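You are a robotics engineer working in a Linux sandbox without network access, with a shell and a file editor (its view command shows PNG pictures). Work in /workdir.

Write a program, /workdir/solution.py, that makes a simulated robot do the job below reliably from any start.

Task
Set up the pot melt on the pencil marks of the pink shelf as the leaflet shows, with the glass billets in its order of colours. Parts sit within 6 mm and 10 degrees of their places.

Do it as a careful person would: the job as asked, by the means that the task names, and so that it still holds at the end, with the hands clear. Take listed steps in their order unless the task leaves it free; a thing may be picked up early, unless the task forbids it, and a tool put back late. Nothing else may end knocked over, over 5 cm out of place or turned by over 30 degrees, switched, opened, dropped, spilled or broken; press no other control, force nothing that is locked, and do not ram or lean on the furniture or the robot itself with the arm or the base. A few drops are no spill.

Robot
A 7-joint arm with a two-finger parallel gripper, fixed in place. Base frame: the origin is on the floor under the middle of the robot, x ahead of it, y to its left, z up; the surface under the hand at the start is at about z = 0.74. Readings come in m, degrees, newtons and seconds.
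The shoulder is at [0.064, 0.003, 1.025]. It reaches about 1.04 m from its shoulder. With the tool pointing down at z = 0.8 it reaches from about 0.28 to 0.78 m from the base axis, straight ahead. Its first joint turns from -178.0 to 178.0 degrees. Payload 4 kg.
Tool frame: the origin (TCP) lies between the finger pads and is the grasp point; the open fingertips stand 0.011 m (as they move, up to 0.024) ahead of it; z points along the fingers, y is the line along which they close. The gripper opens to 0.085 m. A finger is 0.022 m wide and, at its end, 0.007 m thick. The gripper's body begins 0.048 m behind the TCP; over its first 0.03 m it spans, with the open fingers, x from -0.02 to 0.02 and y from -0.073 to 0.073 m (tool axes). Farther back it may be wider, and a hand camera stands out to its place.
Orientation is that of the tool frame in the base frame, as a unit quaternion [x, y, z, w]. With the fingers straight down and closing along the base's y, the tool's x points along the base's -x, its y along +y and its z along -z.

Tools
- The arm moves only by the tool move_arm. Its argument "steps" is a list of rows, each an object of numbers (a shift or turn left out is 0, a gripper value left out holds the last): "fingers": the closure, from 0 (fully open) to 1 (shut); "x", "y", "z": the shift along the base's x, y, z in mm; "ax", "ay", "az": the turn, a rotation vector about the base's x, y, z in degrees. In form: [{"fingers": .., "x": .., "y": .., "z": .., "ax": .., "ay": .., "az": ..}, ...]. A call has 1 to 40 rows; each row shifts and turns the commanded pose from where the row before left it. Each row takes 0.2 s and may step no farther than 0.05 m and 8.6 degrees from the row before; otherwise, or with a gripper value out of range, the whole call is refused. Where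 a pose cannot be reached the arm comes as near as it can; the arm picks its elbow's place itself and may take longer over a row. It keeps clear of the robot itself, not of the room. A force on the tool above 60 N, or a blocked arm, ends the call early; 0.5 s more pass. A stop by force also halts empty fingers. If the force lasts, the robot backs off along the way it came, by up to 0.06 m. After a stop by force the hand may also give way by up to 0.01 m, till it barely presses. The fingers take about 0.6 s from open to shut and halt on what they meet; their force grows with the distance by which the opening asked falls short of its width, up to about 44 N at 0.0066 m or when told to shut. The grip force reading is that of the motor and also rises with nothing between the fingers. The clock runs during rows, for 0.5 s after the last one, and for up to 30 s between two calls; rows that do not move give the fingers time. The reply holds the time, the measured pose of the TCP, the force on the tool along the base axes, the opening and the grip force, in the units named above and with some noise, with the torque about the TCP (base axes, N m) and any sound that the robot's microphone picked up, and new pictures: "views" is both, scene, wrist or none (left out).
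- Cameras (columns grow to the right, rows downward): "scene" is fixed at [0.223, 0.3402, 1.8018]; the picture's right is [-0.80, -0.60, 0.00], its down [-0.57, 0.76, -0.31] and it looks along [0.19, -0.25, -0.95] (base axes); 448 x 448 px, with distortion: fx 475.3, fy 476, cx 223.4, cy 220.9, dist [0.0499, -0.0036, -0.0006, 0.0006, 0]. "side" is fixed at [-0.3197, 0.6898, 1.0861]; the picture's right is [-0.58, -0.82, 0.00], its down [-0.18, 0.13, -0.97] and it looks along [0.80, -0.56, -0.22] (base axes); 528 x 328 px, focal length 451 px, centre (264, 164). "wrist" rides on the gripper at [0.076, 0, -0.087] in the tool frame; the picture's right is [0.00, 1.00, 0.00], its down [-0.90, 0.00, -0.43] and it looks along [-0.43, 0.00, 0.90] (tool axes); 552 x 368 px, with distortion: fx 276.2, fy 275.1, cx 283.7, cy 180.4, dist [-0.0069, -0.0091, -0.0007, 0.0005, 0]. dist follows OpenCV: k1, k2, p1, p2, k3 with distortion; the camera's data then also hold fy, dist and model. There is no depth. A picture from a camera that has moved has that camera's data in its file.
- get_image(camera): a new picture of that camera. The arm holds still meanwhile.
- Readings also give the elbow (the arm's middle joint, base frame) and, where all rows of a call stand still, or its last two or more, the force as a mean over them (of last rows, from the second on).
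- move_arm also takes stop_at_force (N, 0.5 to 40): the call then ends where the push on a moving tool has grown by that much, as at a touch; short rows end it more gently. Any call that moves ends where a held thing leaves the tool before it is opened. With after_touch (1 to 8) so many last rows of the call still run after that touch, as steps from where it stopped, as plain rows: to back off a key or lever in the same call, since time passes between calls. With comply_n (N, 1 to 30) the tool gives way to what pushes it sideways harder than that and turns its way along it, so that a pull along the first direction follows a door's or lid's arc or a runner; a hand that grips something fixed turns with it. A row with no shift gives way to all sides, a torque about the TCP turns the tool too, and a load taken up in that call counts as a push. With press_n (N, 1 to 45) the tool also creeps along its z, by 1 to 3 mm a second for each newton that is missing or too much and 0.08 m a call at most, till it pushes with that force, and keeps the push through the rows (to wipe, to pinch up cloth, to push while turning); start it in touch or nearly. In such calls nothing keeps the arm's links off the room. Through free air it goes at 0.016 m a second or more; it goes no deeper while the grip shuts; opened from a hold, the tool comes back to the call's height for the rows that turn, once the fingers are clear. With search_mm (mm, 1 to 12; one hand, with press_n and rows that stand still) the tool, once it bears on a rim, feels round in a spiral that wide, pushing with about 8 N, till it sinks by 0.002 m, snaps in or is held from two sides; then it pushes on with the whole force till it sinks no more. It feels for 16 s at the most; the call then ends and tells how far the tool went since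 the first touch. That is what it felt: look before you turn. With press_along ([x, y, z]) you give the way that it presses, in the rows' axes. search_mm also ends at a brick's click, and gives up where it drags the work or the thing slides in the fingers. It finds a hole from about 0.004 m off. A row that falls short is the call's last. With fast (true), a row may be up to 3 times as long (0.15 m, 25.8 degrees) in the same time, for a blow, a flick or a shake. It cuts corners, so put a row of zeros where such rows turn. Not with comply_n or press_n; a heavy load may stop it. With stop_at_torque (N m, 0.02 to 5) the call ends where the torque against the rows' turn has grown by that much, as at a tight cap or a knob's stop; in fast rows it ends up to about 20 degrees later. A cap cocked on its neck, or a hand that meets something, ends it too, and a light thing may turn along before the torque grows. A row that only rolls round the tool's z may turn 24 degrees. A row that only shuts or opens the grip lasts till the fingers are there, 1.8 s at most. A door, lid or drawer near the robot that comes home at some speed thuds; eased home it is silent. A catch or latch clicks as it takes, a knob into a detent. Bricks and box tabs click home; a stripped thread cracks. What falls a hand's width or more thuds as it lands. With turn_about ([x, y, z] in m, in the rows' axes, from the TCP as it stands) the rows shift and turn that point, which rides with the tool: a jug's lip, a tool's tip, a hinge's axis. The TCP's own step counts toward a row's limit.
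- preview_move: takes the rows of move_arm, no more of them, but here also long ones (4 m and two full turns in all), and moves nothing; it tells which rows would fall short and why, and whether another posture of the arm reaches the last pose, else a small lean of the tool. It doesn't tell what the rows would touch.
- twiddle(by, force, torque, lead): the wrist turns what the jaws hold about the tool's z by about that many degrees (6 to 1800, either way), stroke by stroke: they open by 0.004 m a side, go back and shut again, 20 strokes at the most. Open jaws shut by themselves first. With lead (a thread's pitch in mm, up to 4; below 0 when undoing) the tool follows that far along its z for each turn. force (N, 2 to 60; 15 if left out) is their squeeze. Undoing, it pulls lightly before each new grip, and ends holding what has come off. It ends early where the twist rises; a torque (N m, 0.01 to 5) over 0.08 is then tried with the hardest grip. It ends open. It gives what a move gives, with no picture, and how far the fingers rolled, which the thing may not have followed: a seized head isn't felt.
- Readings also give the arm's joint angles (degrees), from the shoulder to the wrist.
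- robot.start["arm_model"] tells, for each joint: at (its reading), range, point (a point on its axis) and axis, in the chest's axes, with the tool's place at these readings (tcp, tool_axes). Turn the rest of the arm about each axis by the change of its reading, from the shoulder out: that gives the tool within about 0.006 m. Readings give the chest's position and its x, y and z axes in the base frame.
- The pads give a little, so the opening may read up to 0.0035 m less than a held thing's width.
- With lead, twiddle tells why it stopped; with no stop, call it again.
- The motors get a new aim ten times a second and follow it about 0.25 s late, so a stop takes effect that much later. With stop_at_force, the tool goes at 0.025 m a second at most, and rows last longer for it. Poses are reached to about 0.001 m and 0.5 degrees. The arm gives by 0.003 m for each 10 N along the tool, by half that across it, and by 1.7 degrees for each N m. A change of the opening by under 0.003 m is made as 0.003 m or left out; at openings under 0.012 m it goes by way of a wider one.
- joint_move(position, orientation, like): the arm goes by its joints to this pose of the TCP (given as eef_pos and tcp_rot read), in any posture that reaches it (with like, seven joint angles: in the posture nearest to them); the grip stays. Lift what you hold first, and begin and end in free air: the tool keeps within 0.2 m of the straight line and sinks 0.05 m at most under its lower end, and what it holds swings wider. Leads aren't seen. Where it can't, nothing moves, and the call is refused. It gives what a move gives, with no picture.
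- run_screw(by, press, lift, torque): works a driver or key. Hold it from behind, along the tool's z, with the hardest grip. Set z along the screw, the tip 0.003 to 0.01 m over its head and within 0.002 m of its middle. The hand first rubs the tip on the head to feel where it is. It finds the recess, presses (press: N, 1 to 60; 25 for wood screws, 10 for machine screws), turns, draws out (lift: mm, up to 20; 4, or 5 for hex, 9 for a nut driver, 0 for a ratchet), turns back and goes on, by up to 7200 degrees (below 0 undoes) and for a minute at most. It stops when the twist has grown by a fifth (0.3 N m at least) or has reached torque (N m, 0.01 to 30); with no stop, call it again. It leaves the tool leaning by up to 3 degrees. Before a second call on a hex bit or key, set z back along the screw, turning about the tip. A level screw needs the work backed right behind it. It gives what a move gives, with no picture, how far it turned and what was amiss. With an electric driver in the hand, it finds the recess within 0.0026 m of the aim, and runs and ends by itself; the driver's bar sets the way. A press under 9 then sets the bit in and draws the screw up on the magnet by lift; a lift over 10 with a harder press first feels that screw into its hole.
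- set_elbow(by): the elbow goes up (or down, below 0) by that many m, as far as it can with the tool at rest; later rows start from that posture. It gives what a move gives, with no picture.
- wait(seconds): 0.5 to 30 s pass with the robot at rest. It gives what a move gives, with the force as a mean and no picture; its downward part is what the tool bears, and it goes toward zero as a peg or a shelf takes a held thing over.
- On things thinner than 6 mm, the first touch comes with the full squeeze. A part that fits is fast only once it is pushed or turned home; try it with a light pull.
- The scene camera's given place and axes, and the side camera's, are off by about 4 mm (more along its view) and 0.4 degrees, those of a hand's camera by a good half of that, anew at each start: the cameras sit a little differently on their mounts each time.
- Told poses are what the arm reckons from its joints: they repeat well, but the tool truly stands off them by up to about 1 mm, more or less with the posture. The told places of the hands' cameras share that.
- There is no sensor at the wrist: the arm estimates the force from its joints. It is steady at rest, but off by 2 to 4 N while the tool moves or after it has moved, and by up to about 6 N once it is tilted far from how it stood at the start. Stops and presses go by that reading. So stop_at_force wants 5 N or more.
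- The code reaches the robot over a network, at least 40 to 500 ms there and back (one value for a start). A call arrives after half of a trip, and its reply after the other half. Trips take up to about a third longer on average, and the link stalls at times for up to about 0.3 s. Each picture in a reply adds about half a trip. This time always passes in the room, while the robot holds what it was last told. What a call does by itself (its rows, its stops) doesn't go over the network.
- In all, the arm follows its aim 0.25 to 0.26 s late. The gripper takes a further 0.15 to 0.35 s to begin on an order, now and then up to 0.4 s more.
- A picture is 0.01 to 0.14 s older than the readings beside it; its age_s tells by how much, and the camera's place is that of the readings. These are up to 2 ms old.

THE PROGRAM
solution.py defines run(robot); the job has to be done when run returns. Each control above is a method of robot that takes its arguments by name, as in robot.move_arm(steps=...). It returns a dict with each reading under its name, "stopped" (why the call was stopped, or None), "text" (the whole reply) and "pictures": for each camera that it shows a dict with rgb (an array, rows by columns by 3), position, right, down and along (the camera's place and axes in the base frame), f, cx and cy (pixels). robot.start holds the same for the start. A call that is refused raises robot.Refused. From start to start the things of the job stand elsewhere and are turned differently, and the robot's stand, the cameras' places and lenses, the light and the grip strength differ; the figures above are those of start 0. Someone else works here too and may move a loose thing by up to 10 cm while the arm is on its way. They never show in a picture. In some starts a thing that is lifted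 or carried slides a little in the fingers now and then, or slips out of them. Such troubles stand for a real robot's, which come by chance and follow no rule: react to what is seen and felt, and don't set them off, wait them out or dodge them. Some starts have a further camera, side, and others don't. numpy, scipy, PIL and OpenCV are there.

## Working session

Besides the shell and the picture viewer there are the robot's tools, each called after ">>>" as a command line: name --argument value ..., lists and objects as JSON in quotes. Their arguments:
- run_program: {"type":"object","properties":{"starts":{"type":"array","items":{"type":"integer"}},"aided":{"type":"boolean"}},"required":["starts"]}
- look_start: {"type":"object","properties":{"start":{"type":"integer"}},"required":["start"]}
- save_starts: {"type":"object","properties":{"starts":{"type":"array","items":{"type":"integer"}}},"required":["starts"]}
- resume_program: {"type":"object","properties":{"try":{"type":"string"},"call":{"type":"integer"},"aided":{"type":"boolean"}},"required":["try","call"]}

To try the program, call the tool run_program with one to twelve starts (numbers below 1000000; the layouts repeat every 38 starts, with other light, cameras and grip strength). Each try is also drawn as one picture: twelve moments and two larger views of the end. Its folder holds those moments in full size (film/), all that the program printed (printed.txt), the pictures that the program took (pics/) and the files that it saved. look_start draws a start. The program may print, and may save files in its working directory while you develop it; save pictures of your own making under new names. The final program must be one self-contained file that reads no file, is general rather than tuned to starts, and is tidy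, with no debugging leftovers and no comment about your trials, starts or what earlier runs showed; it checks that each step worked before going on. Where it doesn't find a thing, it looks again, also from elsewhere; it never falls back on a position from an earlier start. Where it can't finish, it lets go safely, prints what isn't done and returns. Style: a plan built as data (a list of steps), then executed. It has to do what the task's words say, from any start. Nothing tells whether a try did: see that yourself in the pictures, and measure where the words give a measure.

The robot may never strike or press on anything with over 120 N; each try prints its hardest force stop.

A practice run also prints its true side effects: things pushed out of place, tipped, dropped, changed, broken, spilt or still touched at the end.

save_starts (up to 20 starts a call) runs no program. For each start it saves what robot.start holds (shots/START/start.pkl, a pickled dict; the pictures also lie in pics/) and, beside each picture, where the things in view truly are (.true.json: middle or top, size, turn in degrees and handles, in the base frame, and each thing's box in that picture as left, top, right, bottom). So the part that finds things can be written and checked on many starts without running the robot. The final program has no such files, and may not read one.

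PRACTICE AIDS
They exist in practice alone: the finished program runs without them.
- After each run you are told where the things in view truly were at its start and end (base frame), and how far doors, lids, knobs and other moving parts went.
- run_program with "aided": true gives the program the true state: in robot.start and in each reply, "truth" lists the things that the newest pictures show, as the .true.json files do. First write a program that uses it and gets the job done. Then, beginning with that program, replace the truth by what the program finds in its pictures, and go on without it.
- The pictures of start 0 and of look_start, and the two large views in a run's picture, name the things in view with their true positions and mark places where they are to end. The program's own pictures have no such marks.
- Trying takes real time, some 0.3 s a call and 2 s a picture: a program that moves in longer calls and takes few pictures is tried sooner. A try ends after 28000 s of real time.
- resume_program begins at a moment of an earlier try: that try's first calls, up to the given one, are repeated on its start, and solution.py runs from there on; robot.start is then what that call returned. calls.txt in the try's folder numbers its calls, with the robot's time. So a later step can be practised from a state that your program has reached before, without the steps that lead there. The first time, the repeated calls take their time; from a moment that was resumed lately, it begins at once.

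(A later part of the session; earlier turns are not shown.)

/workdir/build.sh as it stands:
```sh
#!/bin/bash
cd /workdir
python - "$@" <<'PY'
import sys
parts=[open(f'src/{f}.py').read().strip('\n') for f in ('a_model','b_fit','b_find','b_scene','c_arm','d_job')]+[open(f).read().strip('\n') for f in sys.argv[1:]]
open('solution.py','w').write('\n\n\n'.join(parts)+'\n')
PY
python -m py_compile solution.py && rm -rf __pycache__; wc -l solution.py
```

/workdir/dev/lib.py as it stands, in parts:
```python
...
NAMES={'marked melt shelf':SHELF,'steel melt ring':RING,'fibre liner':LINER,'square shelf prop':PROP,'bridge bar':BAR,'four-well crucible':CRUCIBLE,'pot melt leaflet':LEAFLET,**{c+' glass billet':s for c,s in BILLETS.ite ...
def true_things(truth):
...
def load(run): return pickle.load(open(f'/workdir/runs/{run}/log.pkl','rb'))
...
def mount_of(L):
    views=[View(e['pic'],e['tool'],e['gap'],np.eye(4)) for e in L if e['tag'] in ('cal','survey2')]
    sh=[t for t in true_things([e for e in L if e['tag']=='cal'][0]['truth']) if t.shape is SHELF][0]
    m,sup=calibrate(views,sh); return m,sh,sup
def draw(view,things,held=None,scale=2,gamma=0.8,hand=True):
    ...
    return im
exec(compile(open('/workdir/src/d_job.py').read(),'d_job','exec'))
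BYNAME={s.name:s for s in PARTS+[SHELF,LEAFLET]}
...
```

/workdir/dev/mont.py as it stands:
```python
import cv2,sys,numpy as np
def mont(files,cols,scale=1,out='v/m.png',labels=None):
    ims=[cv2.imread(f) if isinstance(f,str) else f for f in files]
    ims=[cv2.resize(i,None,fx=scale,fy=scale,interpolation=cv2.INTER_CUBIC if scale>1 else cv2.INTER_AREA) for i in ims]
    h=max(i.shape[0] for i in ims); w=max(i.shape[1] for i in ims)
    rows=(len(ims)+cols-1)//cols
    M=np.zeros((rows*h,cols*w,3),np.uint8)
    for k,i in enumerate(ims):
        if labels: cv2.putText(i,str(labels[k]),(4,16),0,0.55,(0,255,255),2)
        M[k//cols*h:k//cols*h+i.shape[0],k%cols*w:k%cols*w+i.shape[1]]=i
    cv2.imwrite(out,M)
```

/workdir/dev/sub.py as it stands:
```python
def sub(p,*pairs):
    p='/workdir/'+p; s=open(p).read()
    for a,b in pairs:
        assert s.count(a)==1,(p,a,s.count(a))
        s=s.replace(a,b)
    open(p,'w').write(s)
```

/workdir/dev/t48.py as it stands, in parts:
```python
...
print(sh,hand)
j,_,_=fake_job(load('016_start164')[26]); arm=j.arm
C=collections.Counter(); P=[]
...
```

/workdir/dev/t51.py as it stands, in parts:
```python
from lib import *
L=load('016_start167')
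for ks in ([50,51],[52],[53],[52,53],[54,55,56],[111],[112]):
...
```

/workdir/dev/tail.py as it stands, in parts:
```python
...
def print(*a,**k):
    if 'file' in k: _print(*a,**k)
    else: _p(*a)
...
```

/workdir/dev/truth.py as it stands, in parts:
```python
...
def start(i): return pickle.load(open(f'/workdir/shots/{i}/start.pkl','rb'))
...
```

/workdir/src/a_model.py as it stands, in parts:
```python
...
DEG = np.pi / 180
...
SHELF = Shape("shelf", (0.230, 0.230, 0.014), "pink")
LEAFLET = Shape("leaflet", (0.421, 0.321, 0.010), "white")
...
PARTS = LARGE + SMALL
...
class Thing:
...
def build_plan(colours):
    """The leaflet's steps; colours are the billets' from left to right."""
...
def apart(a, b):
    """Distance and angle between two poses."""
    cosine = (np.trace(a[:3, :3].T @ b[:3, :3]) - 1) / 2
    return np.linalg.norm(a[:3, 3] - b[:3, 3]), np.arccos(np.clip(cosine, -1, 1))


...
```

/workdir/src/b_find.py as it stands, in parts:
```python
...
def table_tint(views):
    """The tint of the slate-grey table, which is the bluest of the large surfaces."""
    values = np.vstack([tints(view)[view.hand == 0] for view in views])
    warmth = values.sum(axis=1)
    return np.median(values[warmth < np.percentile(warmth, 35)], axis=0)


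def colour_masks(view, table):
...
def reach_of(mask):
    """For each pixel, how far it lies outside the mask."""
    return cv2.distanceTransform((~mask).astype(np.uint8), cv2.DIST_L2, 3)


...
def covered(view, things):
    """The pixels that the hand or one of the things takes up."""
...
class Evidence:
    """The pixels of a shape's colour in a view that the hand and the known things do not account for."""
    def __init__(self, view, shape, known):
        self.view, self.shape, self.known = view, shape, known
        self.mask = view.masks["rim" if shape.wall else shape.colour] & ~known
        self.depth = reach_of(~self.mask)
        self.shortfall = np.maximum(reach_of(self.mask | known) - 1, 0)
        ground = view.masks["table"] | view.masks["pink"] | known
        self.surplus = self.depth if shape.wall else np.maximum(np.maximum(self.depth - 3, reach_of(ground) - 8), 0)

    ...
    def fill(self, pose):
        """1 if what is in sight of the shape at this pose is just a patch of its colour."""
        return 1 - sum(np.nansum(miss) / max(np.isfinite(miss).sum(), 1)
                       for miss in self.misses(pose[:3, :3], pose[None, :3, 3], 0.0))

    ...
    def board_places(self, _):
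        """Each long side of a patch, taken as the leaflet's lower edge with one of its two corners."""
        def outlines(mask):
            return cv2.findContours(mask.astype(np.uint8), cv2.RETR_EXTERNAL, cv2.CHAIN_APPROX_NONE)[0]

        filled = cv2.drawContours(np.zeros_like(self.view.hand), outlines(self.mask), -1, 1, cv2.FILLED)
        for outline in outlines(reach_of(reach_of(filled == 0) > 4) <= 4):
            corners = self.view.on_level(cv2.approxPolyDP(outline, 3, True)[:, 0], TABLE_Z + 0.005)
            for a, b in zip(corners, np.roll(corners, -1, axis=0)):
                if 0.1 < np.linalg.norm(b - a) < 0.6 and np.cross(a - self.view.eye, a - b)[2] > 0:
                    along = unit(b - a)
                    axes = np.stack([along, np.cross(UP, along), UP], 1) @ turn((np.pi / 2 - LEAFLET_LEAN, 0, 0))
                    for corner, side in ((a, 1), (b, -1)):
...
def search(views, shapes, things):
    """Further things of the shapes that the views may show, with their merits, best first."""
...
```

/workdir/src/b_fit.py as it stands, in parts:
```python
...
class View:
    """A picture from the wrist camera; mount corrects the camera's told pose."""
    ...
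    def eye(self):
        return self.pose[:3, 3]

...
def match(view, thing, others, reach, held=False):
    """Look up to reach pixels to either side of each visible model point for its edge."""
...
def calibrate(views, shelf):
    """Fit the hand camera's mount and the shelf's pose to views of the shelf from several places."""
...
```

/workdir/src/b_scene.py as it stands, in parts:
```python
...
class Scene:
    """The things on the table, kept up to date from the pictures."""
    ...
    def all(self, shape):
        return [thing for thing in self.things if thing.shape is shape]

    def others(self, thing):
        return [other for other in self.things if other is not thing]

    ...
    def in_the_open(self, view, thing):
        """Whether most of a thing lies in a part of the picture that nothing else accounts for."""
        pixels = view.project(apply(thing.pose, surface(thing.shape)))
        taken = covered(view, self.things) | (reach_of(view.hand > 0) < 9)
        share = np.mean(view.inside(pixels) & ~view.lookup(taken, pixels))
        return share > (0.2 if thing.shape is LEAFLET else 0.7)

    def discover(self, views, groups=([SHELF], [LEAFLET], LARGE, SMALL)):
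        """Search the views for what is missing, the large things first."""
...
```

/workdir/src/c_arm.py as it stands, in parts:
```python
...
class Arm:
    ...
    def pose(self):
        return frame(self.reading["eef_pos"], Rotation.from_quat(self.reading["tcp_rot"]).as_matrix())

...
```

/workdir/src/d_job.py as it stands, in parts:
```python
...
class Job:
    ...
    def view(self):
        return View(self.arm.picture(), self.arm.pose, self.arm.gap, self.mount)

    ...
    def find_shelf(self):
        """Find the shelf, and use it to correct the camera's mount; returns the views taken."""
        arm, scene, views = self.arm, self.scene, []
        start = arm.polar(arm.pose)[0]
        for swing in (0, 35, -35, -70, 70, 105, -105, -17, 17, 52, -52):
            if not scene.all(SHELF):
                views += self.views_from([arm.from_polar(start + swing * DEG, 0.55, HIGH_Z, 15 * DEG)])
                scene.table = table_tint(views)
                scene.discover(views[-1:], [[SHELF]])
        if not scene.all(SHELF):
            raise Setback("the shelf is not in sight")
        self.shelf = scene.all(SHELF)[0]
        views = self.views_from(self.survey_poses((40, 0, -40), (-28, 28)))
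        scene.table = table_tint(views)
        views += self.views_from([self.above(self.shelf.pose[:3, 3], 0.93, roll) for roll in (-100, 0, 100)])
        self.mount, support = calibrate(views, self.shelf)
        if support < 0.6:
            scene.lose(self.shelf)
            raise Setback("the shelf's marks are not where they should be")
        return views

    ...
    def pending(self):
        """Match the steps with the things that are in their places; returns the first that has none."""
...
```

```bash
cd /workdir; cat src/b_fit.py
```

```text
# ---------------------------------------------------------------- fitting shapes to pictures

class View:
    """A picture from the wrist camera; mount corrects the camera's told pose."""

    def __init__(self, picture, tool, gap, mount):
        axes = np.stack([picture[key] for key in ("right", "down", "along")], 1)
        self.told = frame(picture["position"], Rotation.from_matrix(axes).as_matrix())
        self.pose = self.told @ mount
        self.focal = np.array([picture["f"], picture.get("fy", picture["f"])])
        self.centre = np.array([picture["cx"], picture["cy"]])
        self.dist = np.array(picture.get("dist", np.zeros(5)), float)
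        self.image = cv2.GaussianBlur(picture["rgb"].astype(np.float32), (0, 0), 0.7)
        self.size = np.array(self.image.shape[1::-1])
        self.grain = np.median(np.linalg.norm(self.image[:, 1:] - self.image[:, :-1], axis=2)) / np.sqrt(3)
        self.tool, self.gap = tool, gap
        hand = np.zeros(self.image.shape[:2], np.uint8)
        for low, high in finger_boxes(gap):
            self.paint(hand, apply(tool, box_surface(low, high, 1.0)))
        for side in (1, -1):
            self.paint(hand, apply(tool, link_corners(gap) * (1, side, 1)))
        self.hand = cv2.dilate(hand, np.ones((5, 5), np.uint8))

    @property
    def eye(self):
        return self.pose[:3, 3]

    def through_lens(self, slopes):
        x, y = slopes[..., 0], slopes[..., 1]
        k1, k2, p1, p2, k3 = self.dist
        r2 = np.minimum(x * x + y * y, 2)
        radial = 1 + r2 * (k1 + r2 * (k2 + r2 * k3))
        return np.stack([x * radial + 2 * p1 * x * y + p2 * (r2 + 2 * x * x),
                         y * radial + 2 * p2 * x * y + p1 * (r2 + 2 * y * y)], -1) * self.focal + self.centre

    def project(self, points):
        p = local(self.pose, points)
        return self.through_lens(np.clip(p[..., :2] / np.maximum(p[..., 2:], 1e-3), -2, 2))

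    def scale(self, point):
        """Pixels for each m at a point."""
        return self.focal[0] / max(local(self.pose, point)[2], 0.05)

    def on_level(self, pixels, height):
        """Where the rays through the pixels come down to a height."""
        slopes = (pixels - self.centre) / self.focal
        for _ in range(3):
            slopes = slopes + (pixels - self.through_lens(slopes)) / self.focal
        rays = np.c_[slopes, np.ones(len(slopes))] @ self.pose[:3, :3].T
        return self.eye + rays * ((height - self.eye[2]) / np.minimum(rays[:, 2], -0.05))[:, None]

    def inside(self, pixels, border=0):
        return np.all((pixels >= border) & (pixels <= self.size - 1 - border), axis=-1)

    def lookup(self, mask, pixels):
        index = np.clip(np.rint(pixels).astype(int), 0, self.size - 1)
        return mask[index[..., 1], index[..., 0]]

    def sample(self, pixels):
        """Colours at an array (rows, columns, 2) of pixel positions."""
        return cv2.remap(self.image, pixels.astype(np.float32), None, cv2.INTER_CUBIC,
                         borderMode=cv2.BORDER_REPLICATE)

    def paint(self, mask, points):
        """Fill the outline of the points into a mask."""
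        cv2.fillConvexPoly(mask, cv2.convexHull(np.rint(self.project(points)).astype(np.int32)), 1)

    def visible(self, points, things, held=False):
        """Which points lie in the picture and are hidden neither by the things nor by the hand."""
        pixels = self.project(points)
        clear = self.inside(pixels, 3)
        covered = self.lookup(self.hand, pixels) > 0
        if held:   # between the pads, only what lies in front of the point hides it
            eye, p = local(self.tool, self.eye), local(self.tool, points)
            covered &= np.any([crosses_box(eye, p, np.subtract(low, 0.0015), np.add(high, 0.0015))
                               for low, high in finger_boxes(self.gap)], 0) \
                | (np.abs(p[:, 1]) > self.gap / 2 + 0.004)
        clear &= ~covered
        for thing in things:
            clear[clear] = ~hides(thing, self.eye, points[clear])
        return clear


def crosses_box(eye, points, low, high):
    rays = points - eye
    rays[np.abs(rays) < 1e-9] = 1e-9
    a, b = (low - eye) / rays, (high - eye) / rays
    return np.maximum(np.minimum(a, b).max(axis=1), 0) < np.minimum(np.maximum(a, b).min(axis=1), 1)


def hides(thing, eye, points, skin=2e-4):
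    """Whether the thing lies between the eye and each of the points."""
    shape, eye, points = thing.shape, local(thing.pose, eye), local(thing.pose, points)
    half = shape.half - skin
    if not shape.wall:
        return crosses_box(eye, points, -half, half)
    rays = points - eye
    ends = (np.array([[-half[2]], [half[2]]]) - eye[2]) / np.where(np.abs(rays[:, 2]) < 1e-9, 1e-9, rays[:, 2])
    first, last = np.maximum(ends.min(axis=0), 0), np.minimum(ends.max(axis=0), 1)
    nearest = np.clip(-rays[:, :2] @ eye[:2] / np.maximum((rays[:, :2] ** 2).sum(axis=1), 1e-12), first, last)
    radii = [np.linalg.norm(eye[:2] + rays[:, :2] * t[:, None], axis=1) for t in (nearest, first, last)]
    return (first < last) & (radii[0] < half[0]) & (np.maximum(*radii[1:]) > half[0] - shape.wall + 2 * skin)


def segment(a, b, spacing, inset):
    """Points and directions along a line, kept away from its ends."""
    a, b = np.array(a, float), np.array(b, float)
    length = np.linalg.norm(b - a)
    steps = np.linspace(inset, length - inset, max(int(length / spacing), 2))[:, None]
    return np.hstack([a + steps * (b - a) / length, np.tile((b - a) / length, (len(steps), 1))])


def rectangle(centre, half, spacing, inset=0.003):
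    corners = [np.add(centre, (x * half[0], y * half[1], 0)) for x, y in ((-1, -1), (1, -1), (1, 1), (-1, 1))]
    return np.vstack([segment(a, b, spacing, inset) for a, b in zip(corners, corners[1:] + corners[:1])])


def hoop(radius, height, count):
    points = circle(count)
    return np.hstack([points * radius + UP * height, np.cross(UP, points)])


def box_edges(half, spacing, inset):
    edges = [rectangle(UP * z, half, spacing, inset) for z in (half[2], -half[2])]
    return np.vstack(edges + [segment(half * (x, y, -1), half * (x, y, 1), spacing, min(inset, half[2] / 2))
                              for x in (-1, 1) for y in (-1, 1)])


@lru_cache(None)
def contours(shape):
    """Points on a shape's edges and on its drawn lines: rows of position, direction, is-line."""
    half, lines = shape.half, np.zeros((0, 6))
    if shape is SHELF:
        edges = rectangle(UP * half[2], half, 0.012, 0.008)
        lines = np.vstack([hoop(MARK_RADIUS, half[2], 60)] + [
            rectangle((x, y, half[2]), (MARK_WIDTH / 2,) * 2, 0.006, 0.005) for x, y in MARKS])
    elif shape is LEAFLET:
        edges = np.vstack([rectangle(UP * half[2], half, 0.008, 0.008),
                           rectangle(PLAN_VIEW, SHELF.half * PLAN_SCALE, 0.004)])
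    elif shape.wall:
        edges = np.vstack([hoop(half[0] - inward, z, 72)
                           for inward in (0, shape.wall) for z in (half[2], -half[2])])
    else:
        edges = np.vstack([box_edges(half, 0.003 if max(half) < 0.03 else 0.0045, 0.003)] + [
            rectangle((x, 0, half[2]), (WELL_WIDTH / 2,) * 2, 0.005) for x in shape.wells])
    return np.hstack([np.vstack([edges, lines]), (np.arange(len(edges) + len(lines)) >= len(edges))[:, None]])


@dataclass
class Match:
    """Model points and the edges that the picture shows next to them."""
    points: np.ndarray
    slope: np.ndarray         # pixels across the edge for each m that the point moves
    offset: np.ndarray        # pixels from the point to the edge
    weight: np.ndarray        # 0 where there is no edge
    share: float              # how much of the shape's outline is in sight
    votes: np.ndarray = None  # how much each point counts toward the support

    def rows(self, pivot):
        """Pixels across the edges for shifts along and turns about the pivot's axes."""
        arms = np.cross(self.points - pivot[:3, 3], self.slope)
        return np.hstack([self.slope @ pivot[:3, :3], arms @ pivot[:3, :3]])

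    @property
    def support(self):
        on_edge = (self.weight > 0) * np.exp(-(self.offset / 1.2) ** 4)
        return np.average(on_edge, weights=self.votes) if len(on_edge) else 0.0


def match(view, thing, others, reach, held=False):
    """Look up to reach pixels to either side of each visible model point for its edge."""
    model = contours(thing.shape)
    points, along = apply(thing.pose, model[:, :3]), model[:, 3:6] @ thing.pose[:3, :3].T
    facing = ~hides(thing, view.eye, points)
    keep = facing & view.visible(points, others, held)
    if not keep.any():
        return Match(np.zeros((0, 3)), np.zeros((0, 3)), np.zeros(0), np.zeros(0), 0.0)
    points, along, is_line = points[keep], along[keep], model[keep, 6] > 0
    pixels = view.project(points)
    motion = np.stack([(view.project(points + 1e-4 * axis) - pixels) / 1e-4 for axis in np.eye(3)], -1)
    tangent = unit(np.einsum("nij,nj->ni", motion, along))
    normal = tangent[:, ::-1] * (1, -1)
    steps = np.arange(-2 * reach - 5, 2 * reach + 6) / 2
    line = pixels[:, None] + steps[None, :, None] * normal[:, None]
    profile = sum(view.sample(line + side * tangent[:, None]) for side in (-1.2, 0, 1.2)) / 3
    level = profile.mean(axis=2)
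    rise = np.linalg.norm(profile[:, 5:-3] - profile[:, 3:-5], axis=2) / np.sqrt(3)
    dip = (np.minimum(level[:, 8:], level[:, :-8]) + (level[:, 8:] + level[:, :-8]) / 2) / 2 - level[:, 4:-4]
    strength = (np.where(is_line[:, None], dip / 2, rise) - view.grain) / (level[:, 4:-4] + 25)
    left, mid, right = strength[:, :-2], strength[:, 1:-1], strength[:, 2:]
    steps = steps[5:-5]
    peaks = (mid >= left) & (mid > right) & (mid > 0.009)
    merit = peaks * np.minimum(mid, 0.08) * np.exp(-(steps / reach) ** 2 * 1.5)
    best = merit.argmax(axis=1)
    a, b, c = (values[np.arange(len(best)), best] for values in (left, mid, right))
    offset = steps[best] + np.clip((a - c) / np.minimum(a - 2 * b + c, -1e-9), -1, 1) / 4
    weight = (merit.max(axis=1) > 0) * np.clip(b / 0.06, 0, 1)
    votes = None
    if thing.shape is BAR or held and not thing.shape.wall:   # only its few short edges show a shift along it
        short = np.abs(along @ (view.tool[:3, 1] if held else thing.pose[:3, 0])) > 0.7
        votes = np.where(short, 1 / max(short.sum(), 4), 1 / max((~short).sum(), 1))
    return Match(points, np.einsum("ni,nij->nj", normal, motion), offset, weight, keep.sum() / facing.sum(), votes)


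def solve(matches, rows, spread, so_far, width):
    """One robust least-squares step, with a prior of that spread about the first guess."""
    offset = np.concatenate([m.offset for m in matches])
    weight = np.concatenate([m.weight for m in matches])
    scaled, step = np.vstack(rows) * spread, np.zeros(len(spread))
    pull = so_far / np.maximum(spread, 1e-12)
    for _ in range(4):
        w = weight / (1 + ((offset - scaled @ step) / width) ** 2) ** 2
        step = np.linalg.solve((scaled.T * w) @ scaled + np.eye(len(spread)), (scaled.T * w) @ offset - pull)
    return step * spread


def nudged(pose, pivot, step):
    return pivot @ frame(step[:3], turn(step[3:])) @ np.linalg.inv(pivot) @ pose


# How far a pose may be off: shifts along and turns about three axes.
STILL = np.array([0.0005, 0.0005, 0, 0, 0, 0.005])
FLAT = np.array([0.005, 0.005, 0, 0, 0, 0.2])
FREE = np.array([0.01, 0.01, 0.005, 0.15, 0.15, 0.3])
LEVEL = np.array([0.002, 0.002, 0.002, 0, 0, 0])
HELD_BOX = np.array([0.0003, 0.0003, 0.001, 0.015, 0.01, 0.01])
HELD_RING = np.array([0.002, 0.0007, 0.006, 0.04, 0.1, 0.04])


def fit(views, thing, others, spread=FLAT, reach=4, pivot=None):
    """The pose near the thing's that fits the pictures best, and the share of its edges that they show.

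    With a pivot the thing is held, and the spread counts along and about the pivot's axes.
    """
    fitted, so_far, held = Thing(thing.shape, thing.pose), np.zeros(6), pivot is not None
    for span in (reach, reach, max(reach // 2, 2), 2, 2):
        found = [match(view, fitted, others, span, held) for view in views]
        centre = pivot if held else frame(fitted.pose[:3, 3])
        step = solve(found, [m.rows(centre) for m in found], spread, so_far, span / 2)
        fitted.pose, so_far = nudged(fitted.pose, centre, step), so_far + step
    found = [match(view, fitted, others, 2, held) for view in views]
    return fitted.pose, np.average([m.support for m in found], weights=[m.share + 1e-6 for m in found])


def best_fit(views, shape, guesses, odds, others, spread=FLAT, pivot=None):
    """The best of the fits from several guesses; each guess's odds count toward the choice."""
    fits = [(fit(views, Thing(shape, guess), others, spread, 4, pivot), bonus)
            for guess, bonus in zip(guesses, odds) if bonus > max(odds) - 0.6]
    return max(fits, key=lambda entry: entry[0][1] + entry[1])[0]


def is_turned_over(views, thing, others):
    """Whether the wells show on the face opposite theirs, or fail to show on their own."""
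    shown = [sum(len(found.points) * (found.support - 0.4)
                 for found in (match(view, Thing(thing.shape, pose), others, 2) for view in views))
             for pose in (thing.pose, thing.pose @ TURN_OVER)]
    return shown[1] > shown[0] + 8


def fit_resting(views, thing, others):
    """Fit a thing as it stands; a large one may also turn out to lean on its neighbour."""
    shape = thing.shape
    shifts = (0, 0.005, -0.005, 0.01, -0.01) if shape is BAR and not is_on_end(thing) else (0,)
    guesses = [thing.pose @ frame((0, y, 0)) for y in shifts]
    pose, support = best_fit(views, shape, guesses, [-0.1 * bool(y) for y in shifts], others)
    if shape.wells and is_turned_over(views, Thing(shape, pose), others):
        pose, support = fit(views, Thing(shape, pose @ TURN_OVER), others)
    if support < 0.55 and shape in LARGE and clearance(apply(pose, surface(shape)) + UP * 0.003, others) < 0:
        leaning, better = fit(views, Thing(shape, pose), others, FREE, 6)
        if better > max(support + 0.15, 0.6):
            return leaning, better
    return pose, support


def calibrate(views, shelf):
    """Fit the hand camera's mount and the shelf's pose to views of the shelf from several places."""
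    mount, so_far = np.eye(4), np.zeros(12)
    spread = np.r_[4 * FLAT, 0.004, 0.004, 0.007, [0.01] * 3]
    shelf.pose[2, 3] = TABLE_Z + SHELF.half[2]
    for span in (9, 9, 5, 3, 2, 2):
        found = [match(view, shelf, [], span) for view in views]
        centre = frame(shelf.pose[:3, 3])
        rows = [np.hstack([m.rows(centre), -m.rows(view.pose)]) for m, view in zip(found, views)]
        step = solve(found, rows, spread, so_far, span / 2)
        shelf.pose, so_far = nudged(shelf.pose, centre, step[:6]), so_far + step
        mount = mount @ frame(step[6:9], turn(step[9:]))
        for view in views:
            view.pose = view.told @ mount
    return mount, np.average([m.support for m in found], weights=[m.share + 1e-6 for m in found])
```

```bash
cd /workdir/dev; cat > t60.py <<'EOF'
from lib import *
ims=[]
for run in ('019_start167','020_start164'):
    L=load(run)
    views=[View(e['pic'],e['tool'],e['gap'],np.eye(4)) for e in L[:3]]
    table=table_tint(views)
    for v in views[:2]:
        m=colour_masks(v,table)['pink']
        ims.append(np.clip(v.image[...,::-1],0,255).astype(np.uint8)); ims.append(np.dstack([m*255]*3).astype(np.uint8))
cv2.imwrite('/workdir/v/a.png',np.vstack([np.hstack(ims[i:i+2]) for i in range(0,8,2)])[::1,::1])
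EOF
python t60.py
```

```text
(no output)
```

View /workdir/v/a.png

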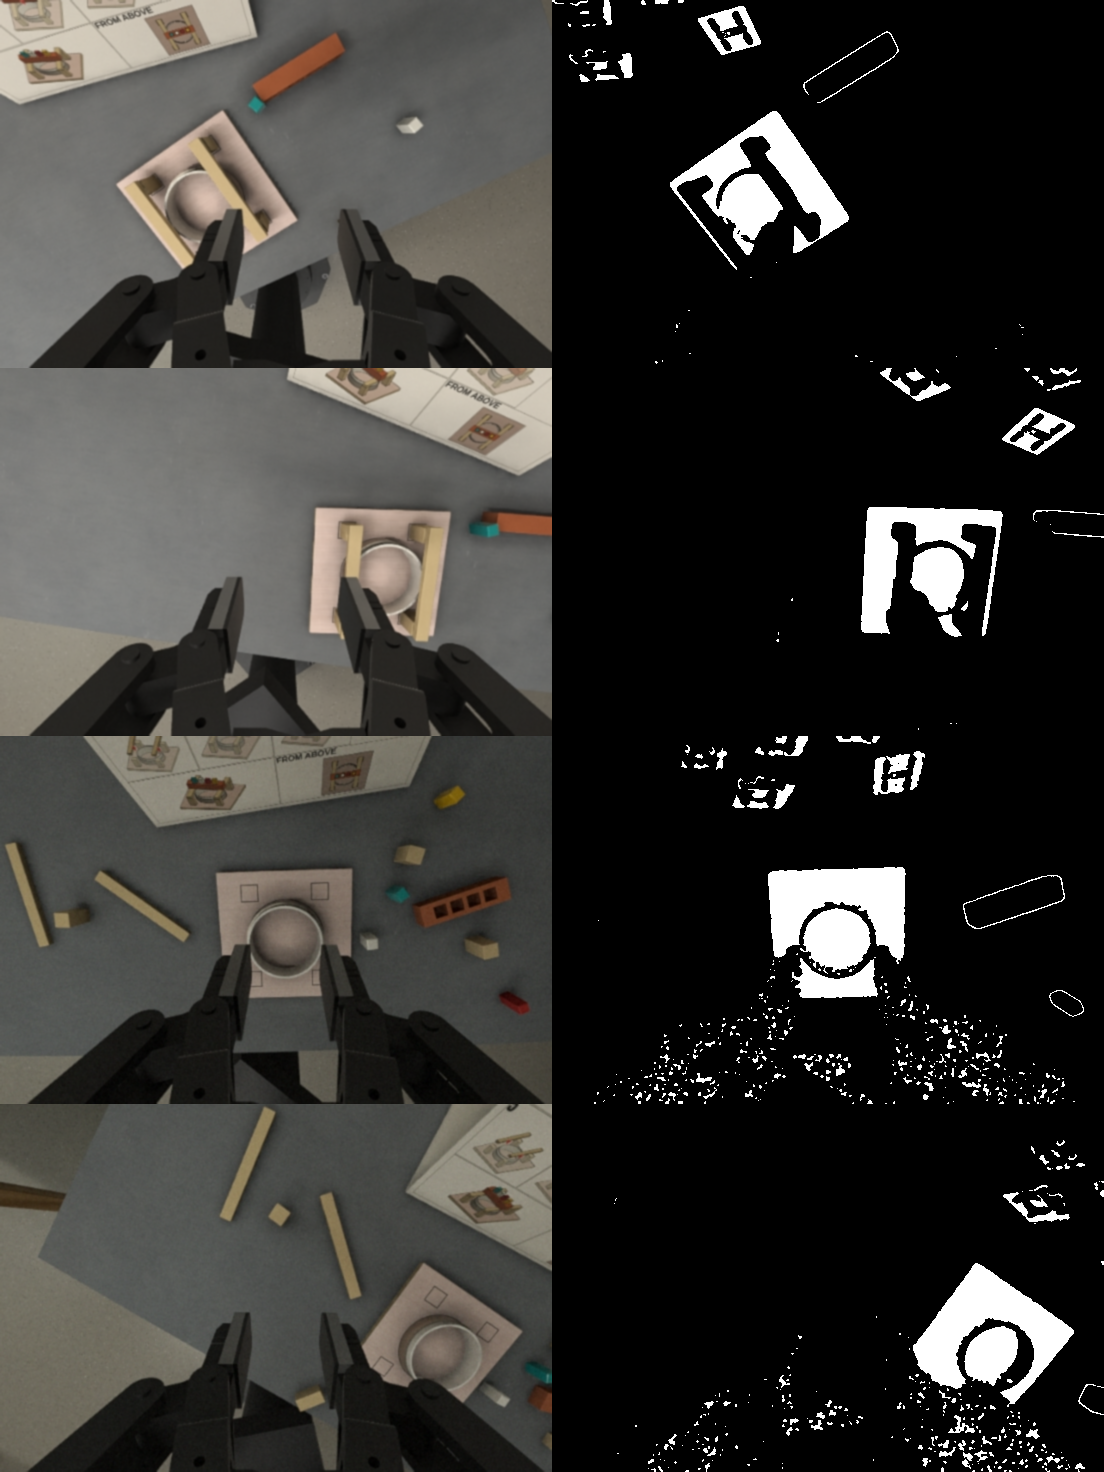

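```bash
cd /workdir; cat > /tmp/ed.py <<'EOF'
import sys; sys.path.insert(0,'dev')
from sub import sub
sub('src/b_find.py',('''@lru_cache(None)
def pieces(shape):''','''def outlines(mask):
    return cv2.findContours(mask.astype(np.uint8), cv2.RETR_EXTERNAL, cv2.CHAIN_APPROX_NONE)[0]


def filled(mask, contours):
    return cv2.drawContours(np.zeros(mask.shape, np.uint8), contours, -1, 1, cv2.FILLED) > 0


@lru_cache(None)
def pieces(shape):'''),
('''        self.depth = reach_of(~self.mask)
''','''        if shape is SHELF:   # what stands on it cuts into its patch
            solid = reach_of(reach_of(~self.mask) > 1.5) < 2
            self.mask = filled(solid, [cv2.convexHull(outline) for outline in outlines(solid)])
        self.depth = reach_of(~self.mask)
'''),
('''        def outlines(mask):
            return cv2.findContours(mask.astype(np.uint8), cv2.RETR_EXTERNAL, cv2.CHAIN_APPROX_NONE)[0]

        filled = cv2.drawContours(np.zeros_like(self.view.hand), outlines(self.mask), -1, 1, cv2.FILLED)
        for outline in outlines(reach_of(reach_of(filled == 0) > 4) <= 4):
''','''        for outline in outlines(reach_of(reach_of(~filled(self.mask, outlines(self.mask))) > 4) <= 4):
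'''),
('''def filled(mask, contours):
    return cv2.drawContours(np.zeros(mask.shape, np.uint8), contours, -1, 1, cv2.FILLED) > 0
''','''def filled(like, polygons):
    mask = np.zeros(like.shape, np.uint8)
    for polygon in polygons:
        cv2.fillPoly(mask, [polygon], 1)
    return mask > 0
'''))
sub('src/b_fit.py',("def calibrate(views, shelf):","def calibrate(views, shelf, others):"),("match(view, shelf, [], span)","match(view, shelf, others, span)"))
sub('src/d_job.py',("calibrate(views, self.shelf)","calibrate(views, self.shelf, scene.others(self.shelf))"))
sub('dev/lib.py',("calibrate(views,sh)","calibrate(views,sh,[])"))
EOF
cp -r src /tmp/src_bak20; python /tmp/ed.py; cd dev; sed -n 30,70p lib.py; cat > t61.py <<'EOF'
from lib import *
runs=sorted(os.path.basename(d) for d in glob.glob('/workdir/runs/01[0-69]_*')+glob.glob('/workdir/runs/020*'))[int(sys.argv[1])::2]
import collections; res=collections.Counter()
for run in runs:
    L=load(run); sh=[t for e in L for t in true_things(e['truth']) if t.shape is SHELF][0]
    out=[]
    for k in [0,1,2,3]+[i for i,e in enumerate(L) if e['tag']=='views_from' and i>20][-2:]:
        e=L[k]; v=View(e['pic'],e['tool'],e['gap'],np.eye(4)); sc=Scene(); sc.table=table_tint([v]) if k<20 else e['table']
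        if k>20: sc.things=[Thing(NAMES.get(n) or next(s for s in [SHELF,LEAFLET]+PARTS if s.name==n),p) for n,p in e['things'] if n!='shelf']
        sc.discover([v],[[SHELF]]); f=sc.all(SHELF)
        if not f: r='-'
        else:
            d=np.linalg.norm((f[0].pose-sh.pose)[:2,3]); a=abs((np.arctan2(*(f[0].pose[1::-1,0]))-np.arctan2(*(sh.pose[1::-1,0]))+np.pi/2)%np.pi-np.pi/2)/DEG
            r='ok' if d<0.012 and a<4 else f'BAD{d*1000:.0f}/{a:.0f}'
        out.append(r); res[(min(k,20),r[:3])]+=1
    if any(o[:3]=='BAD' for o in out) or run[:3] in('019','020'): print(run,out,flush=True)
print(sorted(res.items()))
EOF
export OMP_NUM_THREADS=1 OPENBLAS_NUM_THREADS=1; (timeout 560 python t61.py 0 > /tmp/o0 2>&1 &  timeout 560 python t61.py 1 > /tmp/o1 2>&1; wait); cat /tmp/o0 /tmp/o1
```

```text
    if hand:
        for c in cv2.findContours(view.hand,cv2.RETR_LIST,cv2.CHAIN_APPROX_NONE)[0]:
            cv2.polylines(im,[(c*scale).astype(np.int32)],True,(255,0,255),1)
    for t in things:
        m=match(view,t,[o for o in things if o is not t],2,t is held)
        for p,o,w in zip(view.project(m.points),m.offset,m.weight):
            cv2.circle(im,tuple(np.rint((p+0.5)*scale-0.5).astype(int)),1,(0,0,255) if w==0 else (0,255,0) if abs(o)<1 else (0,255,255),-1)
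    return im
exec(compile(open('/workdir/src/d_job.py').read(),'d_job','exec'))
BYNAME={s.name:s for s in PARTS+[SHELF,LEAFLET]}
def state(e):
    T=[Thing(BYNAME[n],p) for n,p in e['things']]
    v=View(e['pic'],e['tool'],e['gap'],e['mount'])
    h=None
    if e['held'] is not None: h=T[e['held']]; h.pose=e['tool']@e['hold']
    return v,T,h
class _R: pass
def fake_job(e):
    r=_R(); r.start=pickle.load(open('/workdir/shots/0/start.pkl','rb')); j=Job(r)
    v,T,h=state(e); j.scene.things=T; j.scene.table=e['table']; j.mount=e['mount']
    j.shelf=j.scene.all(SHELF)[0]; j.right=j.scene.all(LEAFLET)[0].pose[:3,0]; j.plan=build_plan(['teal','white','red','yellow']); j.pending()
    j.spots=[t.pose for t in T if t.shape in PARTS]
    return j,v,h
019_start167 ['-', '-', '-', '-', '-', '-']
[((0, '-'), 18), ((0, 'ok'), 19), ((1, '-'), 29), ((1, 'ok'), 8), ((2, '-'), 12), ((2, 'ok'), 25), ((3, '-'), 30), ((3, 'ok'), 7), ((20, '-'), 72), ((20, 'ok'), 2)]
020_start164 ['-', '-', '-', '-', '-', '-']
[((0, '-'), 19), ((0, 'ok'), 18), ((1, '-'), 22), ((1, 'ok'), 15), ((2, '-'), 16), ((2, 'ok'), 21), ((3, '-'), 25), ((3, 'ok'), 12), ((20, '-'), 74)]
```

```bash
cd /workdir/dev; cat > t62.py <<'EOF'
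from lib import *
def go(run,ks,known):
    L=load(run); sh=[t for e in L for t in true_things(e['truth']) if t.shape is SHELF][0]
    for k in ks:
        e=L[k]; v=View(e['pic'],e['tool'],e['gap'],np.eye(4)); sc=Scene(); sc.table=table_tint([v]) if not known else e['table']
        if known: sc.things=[Thing(BYNAME[n],p) for n,p in e['things'] if n!='shelf']
        v.masks=colour_masks(v,sc.table); ev=Evidence(v,SHELF,covered(v,sc.things))
        f=search([v],[SHELF],sc.things)
        m=match(v,sh,sc.things,2)
        print(run,k,'true: share %.2f sup %.2f fill %.2f'%(m.share,m.support,ev.fill(sh.pose)),[(round(val,2),round(np.linalg.norm((t.pose-sh.pose)[:2,3])*1000),round(match(v,t,sc.things,2).support,2),round(ev.fill(t.pose),2),sc.in_the_open(v,t)) for val,t in f[:3]])
go('019_start167',range(4),0); go('020_start164',range(4),0)
go('015_start150',[0,1,2,3],0); go('015_start151',[0,1,2,3],0)
go('015_start150',[-1,-2],1); go('015_start151',[-1,-2],1)
EOF
ls ../runs | grep 015; python t62.py
```

```text
015_start105
015_start144
015_start145
015_start146
015_start147
015_start148
015_start149
015_start151
015_start152
015_start153
015_start154
015_start166
019_start167 0 true: share 0.77 sup 0.37 fill 0.74 [(np.float64(0.1), 4, np.float64(0.6), np.float64(0.93), np.True_), (np.float64(0.03), 5, np.float64(0.5), np.float64(0.93), np.True_)]
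019_start167 1 true: share 0.73 sup 0.41 fill 0.76 [(np.float64(0.08), 3, np.float64(0.6), np.float64(0.91), np.False_), (np.float64(-0.04), 3, np.float64(0.44), np.float64(0.91), np.False_)]
019_start167 2 true: share 0.51 sup 0.15 fill 0.71 []
019_start167 3 true: share 0.00 sup 0.00 fill 1.00 []
020_start164 0 true: share 0.74 sup 0.69 fill 0.79 [(np.float64(0.27), 2, np.float64(0.84), np.float64(0.92), np.False_), (np.float64(0.07), 2, np.float64(0.59), np.float64(0.92), np.False_)]
020_start164 1 true: share 0.57 sup 0.69 fill 0.72 [(np.float64(0.1), 1, np.float64(0.79), np.float64(0.78), np.False_), (np.float64(-0.13), 1, np.float64(0.45), np.float64(0.74), np.False_)]
020_start164 2 true: share 0.59 sup 0.50 fill 0.87 [(np.float64(0.17), 2, np.float64(0.85), np.float64(0.83), np.False_), (np.float64(-0.09), 2, np.float64(0.48), np.float64(0.78), np.False_)]
020_start164 3 true: share 0.17 sup 0.07 fill 0.95 []Traceback (most recent call last):
  File "/workdir/dev/t62.py", line 12, in <module>
    go('015_start150',[0,1,2,3],0); go('015_start151',[0,1,2,3],0)
    ~~^^^^^^^^^^^^^^^^^^^^^^^^^^^^
  File "/workdir/dev/t62.py", line 3, in go
    L=load(run); sh=[t for e in L for t in true_things(e['truth']) if t.shape is SHELF][0]
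  File "/workdir/dev/lib.py", line 21, in load
    def load(run): return pickle.load(open(f'/workdir/runs/{run}/log.pkl','rb'))
                                      ~~~~^^^^^^^^^^^^^^^^^^^^^^^^^^^^^^^^^^^^^
FileNotFoundError: [Errno 2] No such file or directory: '/workdir/runs/015_start150/log.pkl'
```

```bash
cd /workdir; python - <<'EOF'
import sys; sys.path.insert(0,'dev')
from sub import sub
sub('src/b_scene.py',("return share > (0.2 if thing.shape is LEAFLET else 0.7)","return share > (0.7 if thing.shape in PARTS else 0.2)"))
EOF
cd dev; export OMP_NUM_THREADS=1 OPENBLAS_NUM_THREADS=1; (timeout 280 python t61.py 0 > /tmp/o0 2>&1 &  timeout 280 python t61.py 1 > /tmp/o1 2>&1; wait); cat /tmp/o0 /tmp/o1; sed 's#/workdir/src/#/tmp/src_bak20/#g' lib.py > /tmp/lib_old.py; sed 's/from lib import/sys_=__import__("sys"); sys_.path.insert(0,"\/tmp"); from lib_old import/' t61.py > t61o.py;  (timeout 280 python t61o.py 0 > /tmp/o0 2>&1 &  timeout 280 python t61o.py 1 > /tmp/o1 2>&1; wait); echo OLD; cat /tmp/o0 /tmp/o1
```

```text
019_start167 ['-', '-', '-', '-', '-', '-']
[((0, '-'), 12), ((0, 'ok'), 25), ((1, '-'), 26), ((1, 'ok'), 11), ((2, '-'), 12), ((2, 'ok'), 25), ((3, '-'), 28), ((3, 'ok'), 9), ((20, '-'), 58), ((20, 'ok'), 16)]
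020_start164 ['ok', '-', 'ok', '-', '-', '-']
[((0, '-'), 7), ((0, 'ok'), 30), ((1, '-'), 21), ((1, 'ok'), 16), ((2, '-'), 15), ((2, 'ok'), 22), ((3, '-'), 21), ((3, 'ok'), 16), ((20, '-'), 51), ((20, 'ok'), 23)]
OLD
019_start167 ['-', '-', '-', '-', '-', '-']
[((0, '-'), 17), ((0, 'ok'), 20), ((1, '-'), 29), ((1, 'ok'), 8), ((2, '-'), 13), ((2, 'ok'), 24), ((3, '-'), 30), ((3, 'ok'), 7), ((20, '-'), 74)]
020_start164 ['-', '-', '-', '-', '-', '-']
[((0, '-'), 21), ((0, 'ok'), 16), ((1, '-'), 24), ((1, 'ok'), 13), ((2, '-'), 16), ((2, 'ok'), 21), ((3, '-'), 25), ((3, 'ok'), 12), ((20, '-'), 74)]
```

```bash
cd /workdir; python - <<'EOF'
import pickle,sys
sys.path.insert(0,'dev')
import os; os.chdir('dev')
from lib import *
out={}
for run,t in (('016_start167',409.1),('016_start164',201.6)):
    L=load(run); e=[e for e in L if e['t']<=t+8][-1]
    first=[x for x in L if len(x['things'])>=15][0]
    out[int(t)]=dict(things=[(n,p.tolist()) for n,p in e['things']],mount=e['mount'].tolist(),table=e['table'].tolist(),spots=[p.tolist() for n,p in first['things'] if n not in('shelf','leaflet')])
    print(run,e['t'],[n for n,p in e['things']])
open('seed.py','w').write('_SEED='+repr(out)+'''
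_init=Job.__init__
def _seeded(j,robot):
    _init(j,robot); t=robot.start['time_s']
    if t<50: return
    s=_SEED[min(_SEED,key=lambda k:abs(k-t))]; by={x.name:x for x in PARTS+[SHELF,LEAFLET]}
    j.scene.things=[Thing(by[n],np.array(p)) for n,p in s['things']]; j.scene.table=np.array(s['table']); j.mount=np.array(s['mount'])
    j.shelf=j.scene.all(SHELF)[0]; j.right=j.scene.all(LEAFLET)[0].pose[:3,0]; j.plan=build_plan(['teal','white','red','yellow']); j.pending()
    j.spots=sorted([np.array(p) for p in s['spots']],key=lambda p:apart(p,j.shelf.pose)[0])
Job.__init__=_seeded
''')
EOF
./build.sh dev/tail.py dev/seed.py
```

```text
016_start167 412.3 ['shelf', 'leaflet', 'steel ring', 'fibre liner', 'bridge bar', 'teal billet', 'yellow billet', 'prop', 'prop', 'white billet', 'prop', 'red billet', 'prop', 'bridge bar']
016_start164 201.3 ['shelf', 'leaflet', 'bridge bar', 'fibre liner', 'crucible', 'bridge bar', 'white billet', 'teal billet', 'prop', 'red billet', 'prop', 'prop', 'yellow billet', 'steel ring']
1598 solution.py
```

>>> resume_program --try "016_start167" --call 224 --aided true

```text
start 167: the program ran to its end; ended at 765 s after 190 calls; force stops 0; side effects: none; picture: runs/021_start167/film.png
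truly, at the start (base frame, m): marked melt shelf middle [0.465, 0.279, 0.747], turned 142.0 degrees; steel melt ring middle [0.244, 0.46, 0.752], turned 117.0 degrees; fibre liner middle [0.595, 0.087, 0.759], turned 47.0 degrees; square shelf prop middle [0.268, 0.67, 0.765], turned 160.0 degrees; square shelf prop middle [0.158, 0.371, 0.765], turned 128.0 degrees; square shelf prop middle [0.742, 0.094, 0.765], turned -77.0 degrees; square shelf prop middle [0.681, 0.208, 0.765], turned 25.0 degrees; bridge bar middle [0.329, 0.541, 0.746], turned 44.0 degrees; bridge bar middle [0.413, 0.623, 0.746], turned 152.0 degrees; four-well crucible middle [0.746, 0.228, 0.755], turned -39.0 degrees; teal glass billet middle [0.652, 0.245, 0.764], turned -111.0 degrees; white glass billet middle [0.701, -0.001, 0.764], turned 152.0 degrees; red glass billet middle [0.899, 0.207, 0.764], turned -96.0 degrees; yellow glass billet middle [0.505, 0.034, 0.764], turned -129.0 degrees
truly, at the end (base frame, m): marked melt shelf middle [0.466, 0.279, 0.747], turned 142.0 degrees; steel melt ring middle [0.467, 0.279, 0.766], turned 100.0 degrees; fibre liner middle [0.467, 0.278, 0.773], turned -152.0 degrees; square shelf prop middle [0.467, 0.377, 0.779], turned 52.0 degrees; square shelf prop middle [0.37, 0.255, 0.779], turned 52.0 degrees; square shelf prop middle [0.562, 0.303, 0.779], turned -128.0 degrees; square shelf prop middle [0.465, 0.181, 0.779], turned -38.0 degrees; bridge bar middle [0.418, 0.316, 0.81], turned -38.0 degrees; bridge bar middle [0.513, 0.242, 0.81], turned 142.0 degrees; four-well crucible middle [0.467, 0.279, 0.831], turned -37.0 degrees; teal glass billet middle [0.433, 0.306, 0.847], turned 143.0 degrees; white glass billet middle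 [0.456, 0.287, 0.847], turned 143.0 degrees; red glass billet middle [0.477, 0.271, 0.847], turned -127.0 degrees; yellow glass billet middle [0.501, 0.254, 0.847], turned -38.0 degrees; pot melt leaflet middle [0.721, 0.508, 0.873], turned -57.0 degrees
RESULT undone []
```

```bash
cd /workdir; cut -c1-200 runs/021_start167/dev.txt
```

```text
[411] inspect pic 0
[420]   found [('crucible', 'err [-0.2, 0.6, 0.0] tilt 90')] missing [] pic 1
[420] pick teal billet cost 0.0 gap 0.036 lean [0.0, 0.0, -43.0] pic 2
[436]    gripped 0.0179 err [0.5, 0.6, 0.0] tilt 0
[438]    inhand [-0.0, -0.0, 1.2] [0.0, -0.1, 0.0] err [0.5, 0.4, -1.4] tilt 0 pic 4
[445]    down [0.8, 0.4, -1.1] [-1.6, -0.8, 0.8] stop
[448]    result [0.7, 0.5, -0.0] 0.6 err [0.2, 0.3, -0.0] tilt 0
[448]    no grip for crucible
[448]    no grip for crucible
[448]    no grip for crucible
[448]    no grip for crucible
[448]    no grip for crucible
[448]    no grip for crucible
[448]    no grip for crucible
[448]    no grip for crucible
[448]    no grip for crucible
[448]    no grip for crucible
[448]    no grip for crucible
[448]    no grip for crucible
[448] pick crucible cost 3.8 gap 0.048 lean [24.0, -38.0, -58.0] pic 6
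[470]    gripped 0.0299 err [-0.8, 1.5, 0.0] tilt 90
[477]    inhand [-0.1, 0.1, 1.0] [-0.3, -0.3, 0.2] err [-0.9, 1.0, 0.7] tilt 90 pic 8
[488]    down [0.2, -0.1, 0.8] [-0.5, -1.1, -0.6] stop
[491]    result [-0.2, 0.4, 0.1] 1.0 err [-0.8, 1.8, 0.1] tilt 90
[491] pick crucible cost 3.8 gap 0.056 lean [31.0, 33.0, 47.0] pic 10
[496] Setback: the crucible or a thing next to it is not where it was
[504] inspect pic 11
[512]    no grip for crucible
[512]    no grip for crucible
[512]    no grip for crucible
[512]    no grip for crucible
[512]    no grip for crucible
[512]    no grip for crucible
[512]    no grip for crucible
[512]    no grip for crucible
[512]    no grip for crucible
[512] pick crucible cost 4.2 gap 0.056 lean [28.0, 29.0, -134.0] pic 13
[530]    gripped 0.0389 err [1.5, 1.4, 0.1] tilt 90
[538]    inhand [0.0, 0.3, 0.5] [-0.6, -0.0, 0.1] err [0.2, -0.3, -0.6] tilt 90 pic 15
[550]    down [0.6, -0.1, -0.1] [-1.5, -0.3, -0.2] stop
[553]    result [-0.2, 1.5, 0.1] 2.6 err [-0.8, 1.9, 0.1] tilt 90
[553] pick crucible cost 3.3 gap 0.056 lean [-3.0, 50.0, 94.0] pic 17
[567]    gripped 0.038 err [-0.1, 0.7, 0.1] tilt 90
[571]    inhand [-0.2, 0.2, 0.5] [0.6, 0.2, -0.0] err [0.3, 0.5, 0.1] tilt 1 pic 19
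[580]    down [0.6, -0.5, -0.2] [-0.4, -1.2, -1.9] stop
[583]    result [-0.1, 0.1, -0.0] 0.5 err [-0.5, 1.5, -0.0] tilt 0
[583] pick yellow billet cost 0.0 gap 0.036 lean [0.0, 0.0, -46.0] pic 21
[601]    gripped 0.0179 err [-1.2, 2.0, 0.0] tilt 0
[604]    inhand [-0.1, 0.0, 2.7] [0.0, 0.0, 0.0] err [-0.6, -1.1, -2.2] tilt 0 pic 23
[617]    down [0.9, -0.2, -2.7] [-2.1, 0.1, 1.3] stop
[620]    result [2.5, 2.3, 0.0] 0.8 err [0.8, 1.2, -0.1] tilt 0
[620] pick red billet cost 2.9 gap 0.036 lean [31.0, -17.0, 151.0] pic 25
[637]    gripped 0.0184 err [1.4, -0.4, 0.0] tilt 0
[643]    inhand [-0.1, -0.4, 0.8] [0.6, -0.4, -0.3] err [-0.3, 0.6, -0.2] tilt 1 pic 27
[657]    down [0.1, -0.3, -0.7] [-1.2, -0.9, 0.3] stop
[661]    result [-1.2, 0.2, -0.0] 4.4 err [-1.4, 0.8, -0.0] tilt 0
[661] pick white billet cost 0.0 gap 0.036 lean [0.0, 0.0, -46.0] pic 29
[667]   LOST white billet [699.7, -3.5, 764.0] pic 29 track err [-1.3, -2.5, 0.0] tilt 0
[667]   found [('white billet', 'err [-0.5, 1.2, 0.0] tilt 0')] missing [] pic 29
[667] Setback: the white billet or a thing next to it is not where it was
[675] inspect pic 30
[684] pick white billet cost 0.0 gap 0.036 lean [0.0, 0.0, -27.0] pic 32
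[698]    gripped 0.0179 err [0.1, 1.1, 0.0] tilt 0
[702]    inhand [-0.2, 0.0, -0.1] [-0.1, -0.3, 0.0] err [0.4, 0.5, -0.5] tilt 0 pic 34
[714]    down [0.1, -0.4, 0.1] [-1.5, -0.6, -0.1] stop
[717]    result [0.5, -0.4, -0.0] 0.6 err [0.0, 0.2, 0.0] tilt 0
[717] pick teal billet cost 0.0 gap 0.036 lean [-0.0, 0.0, 78.0] pic 36
[735]    gripped 0.0179 err [0.3, 1.0, -0.0] tilt 0
[742]    inhand [-0.0, 0.2, 0.3] [-0.4, 0.1, 0.1] err [0.3, -0.4, -0.8] tilt 0 pic 38
[754]    down [0.1, 0.8, -0.3] [-1.5, -0.7, 0.5] stop
[757]    result [0.2, 1.8, 0.0] 0.4 err [0.4, 0.3, 0.0] tilt 0
[757] inspect pic 40
[764] RESULT undone []
[764] cpu 14 pics 42
```

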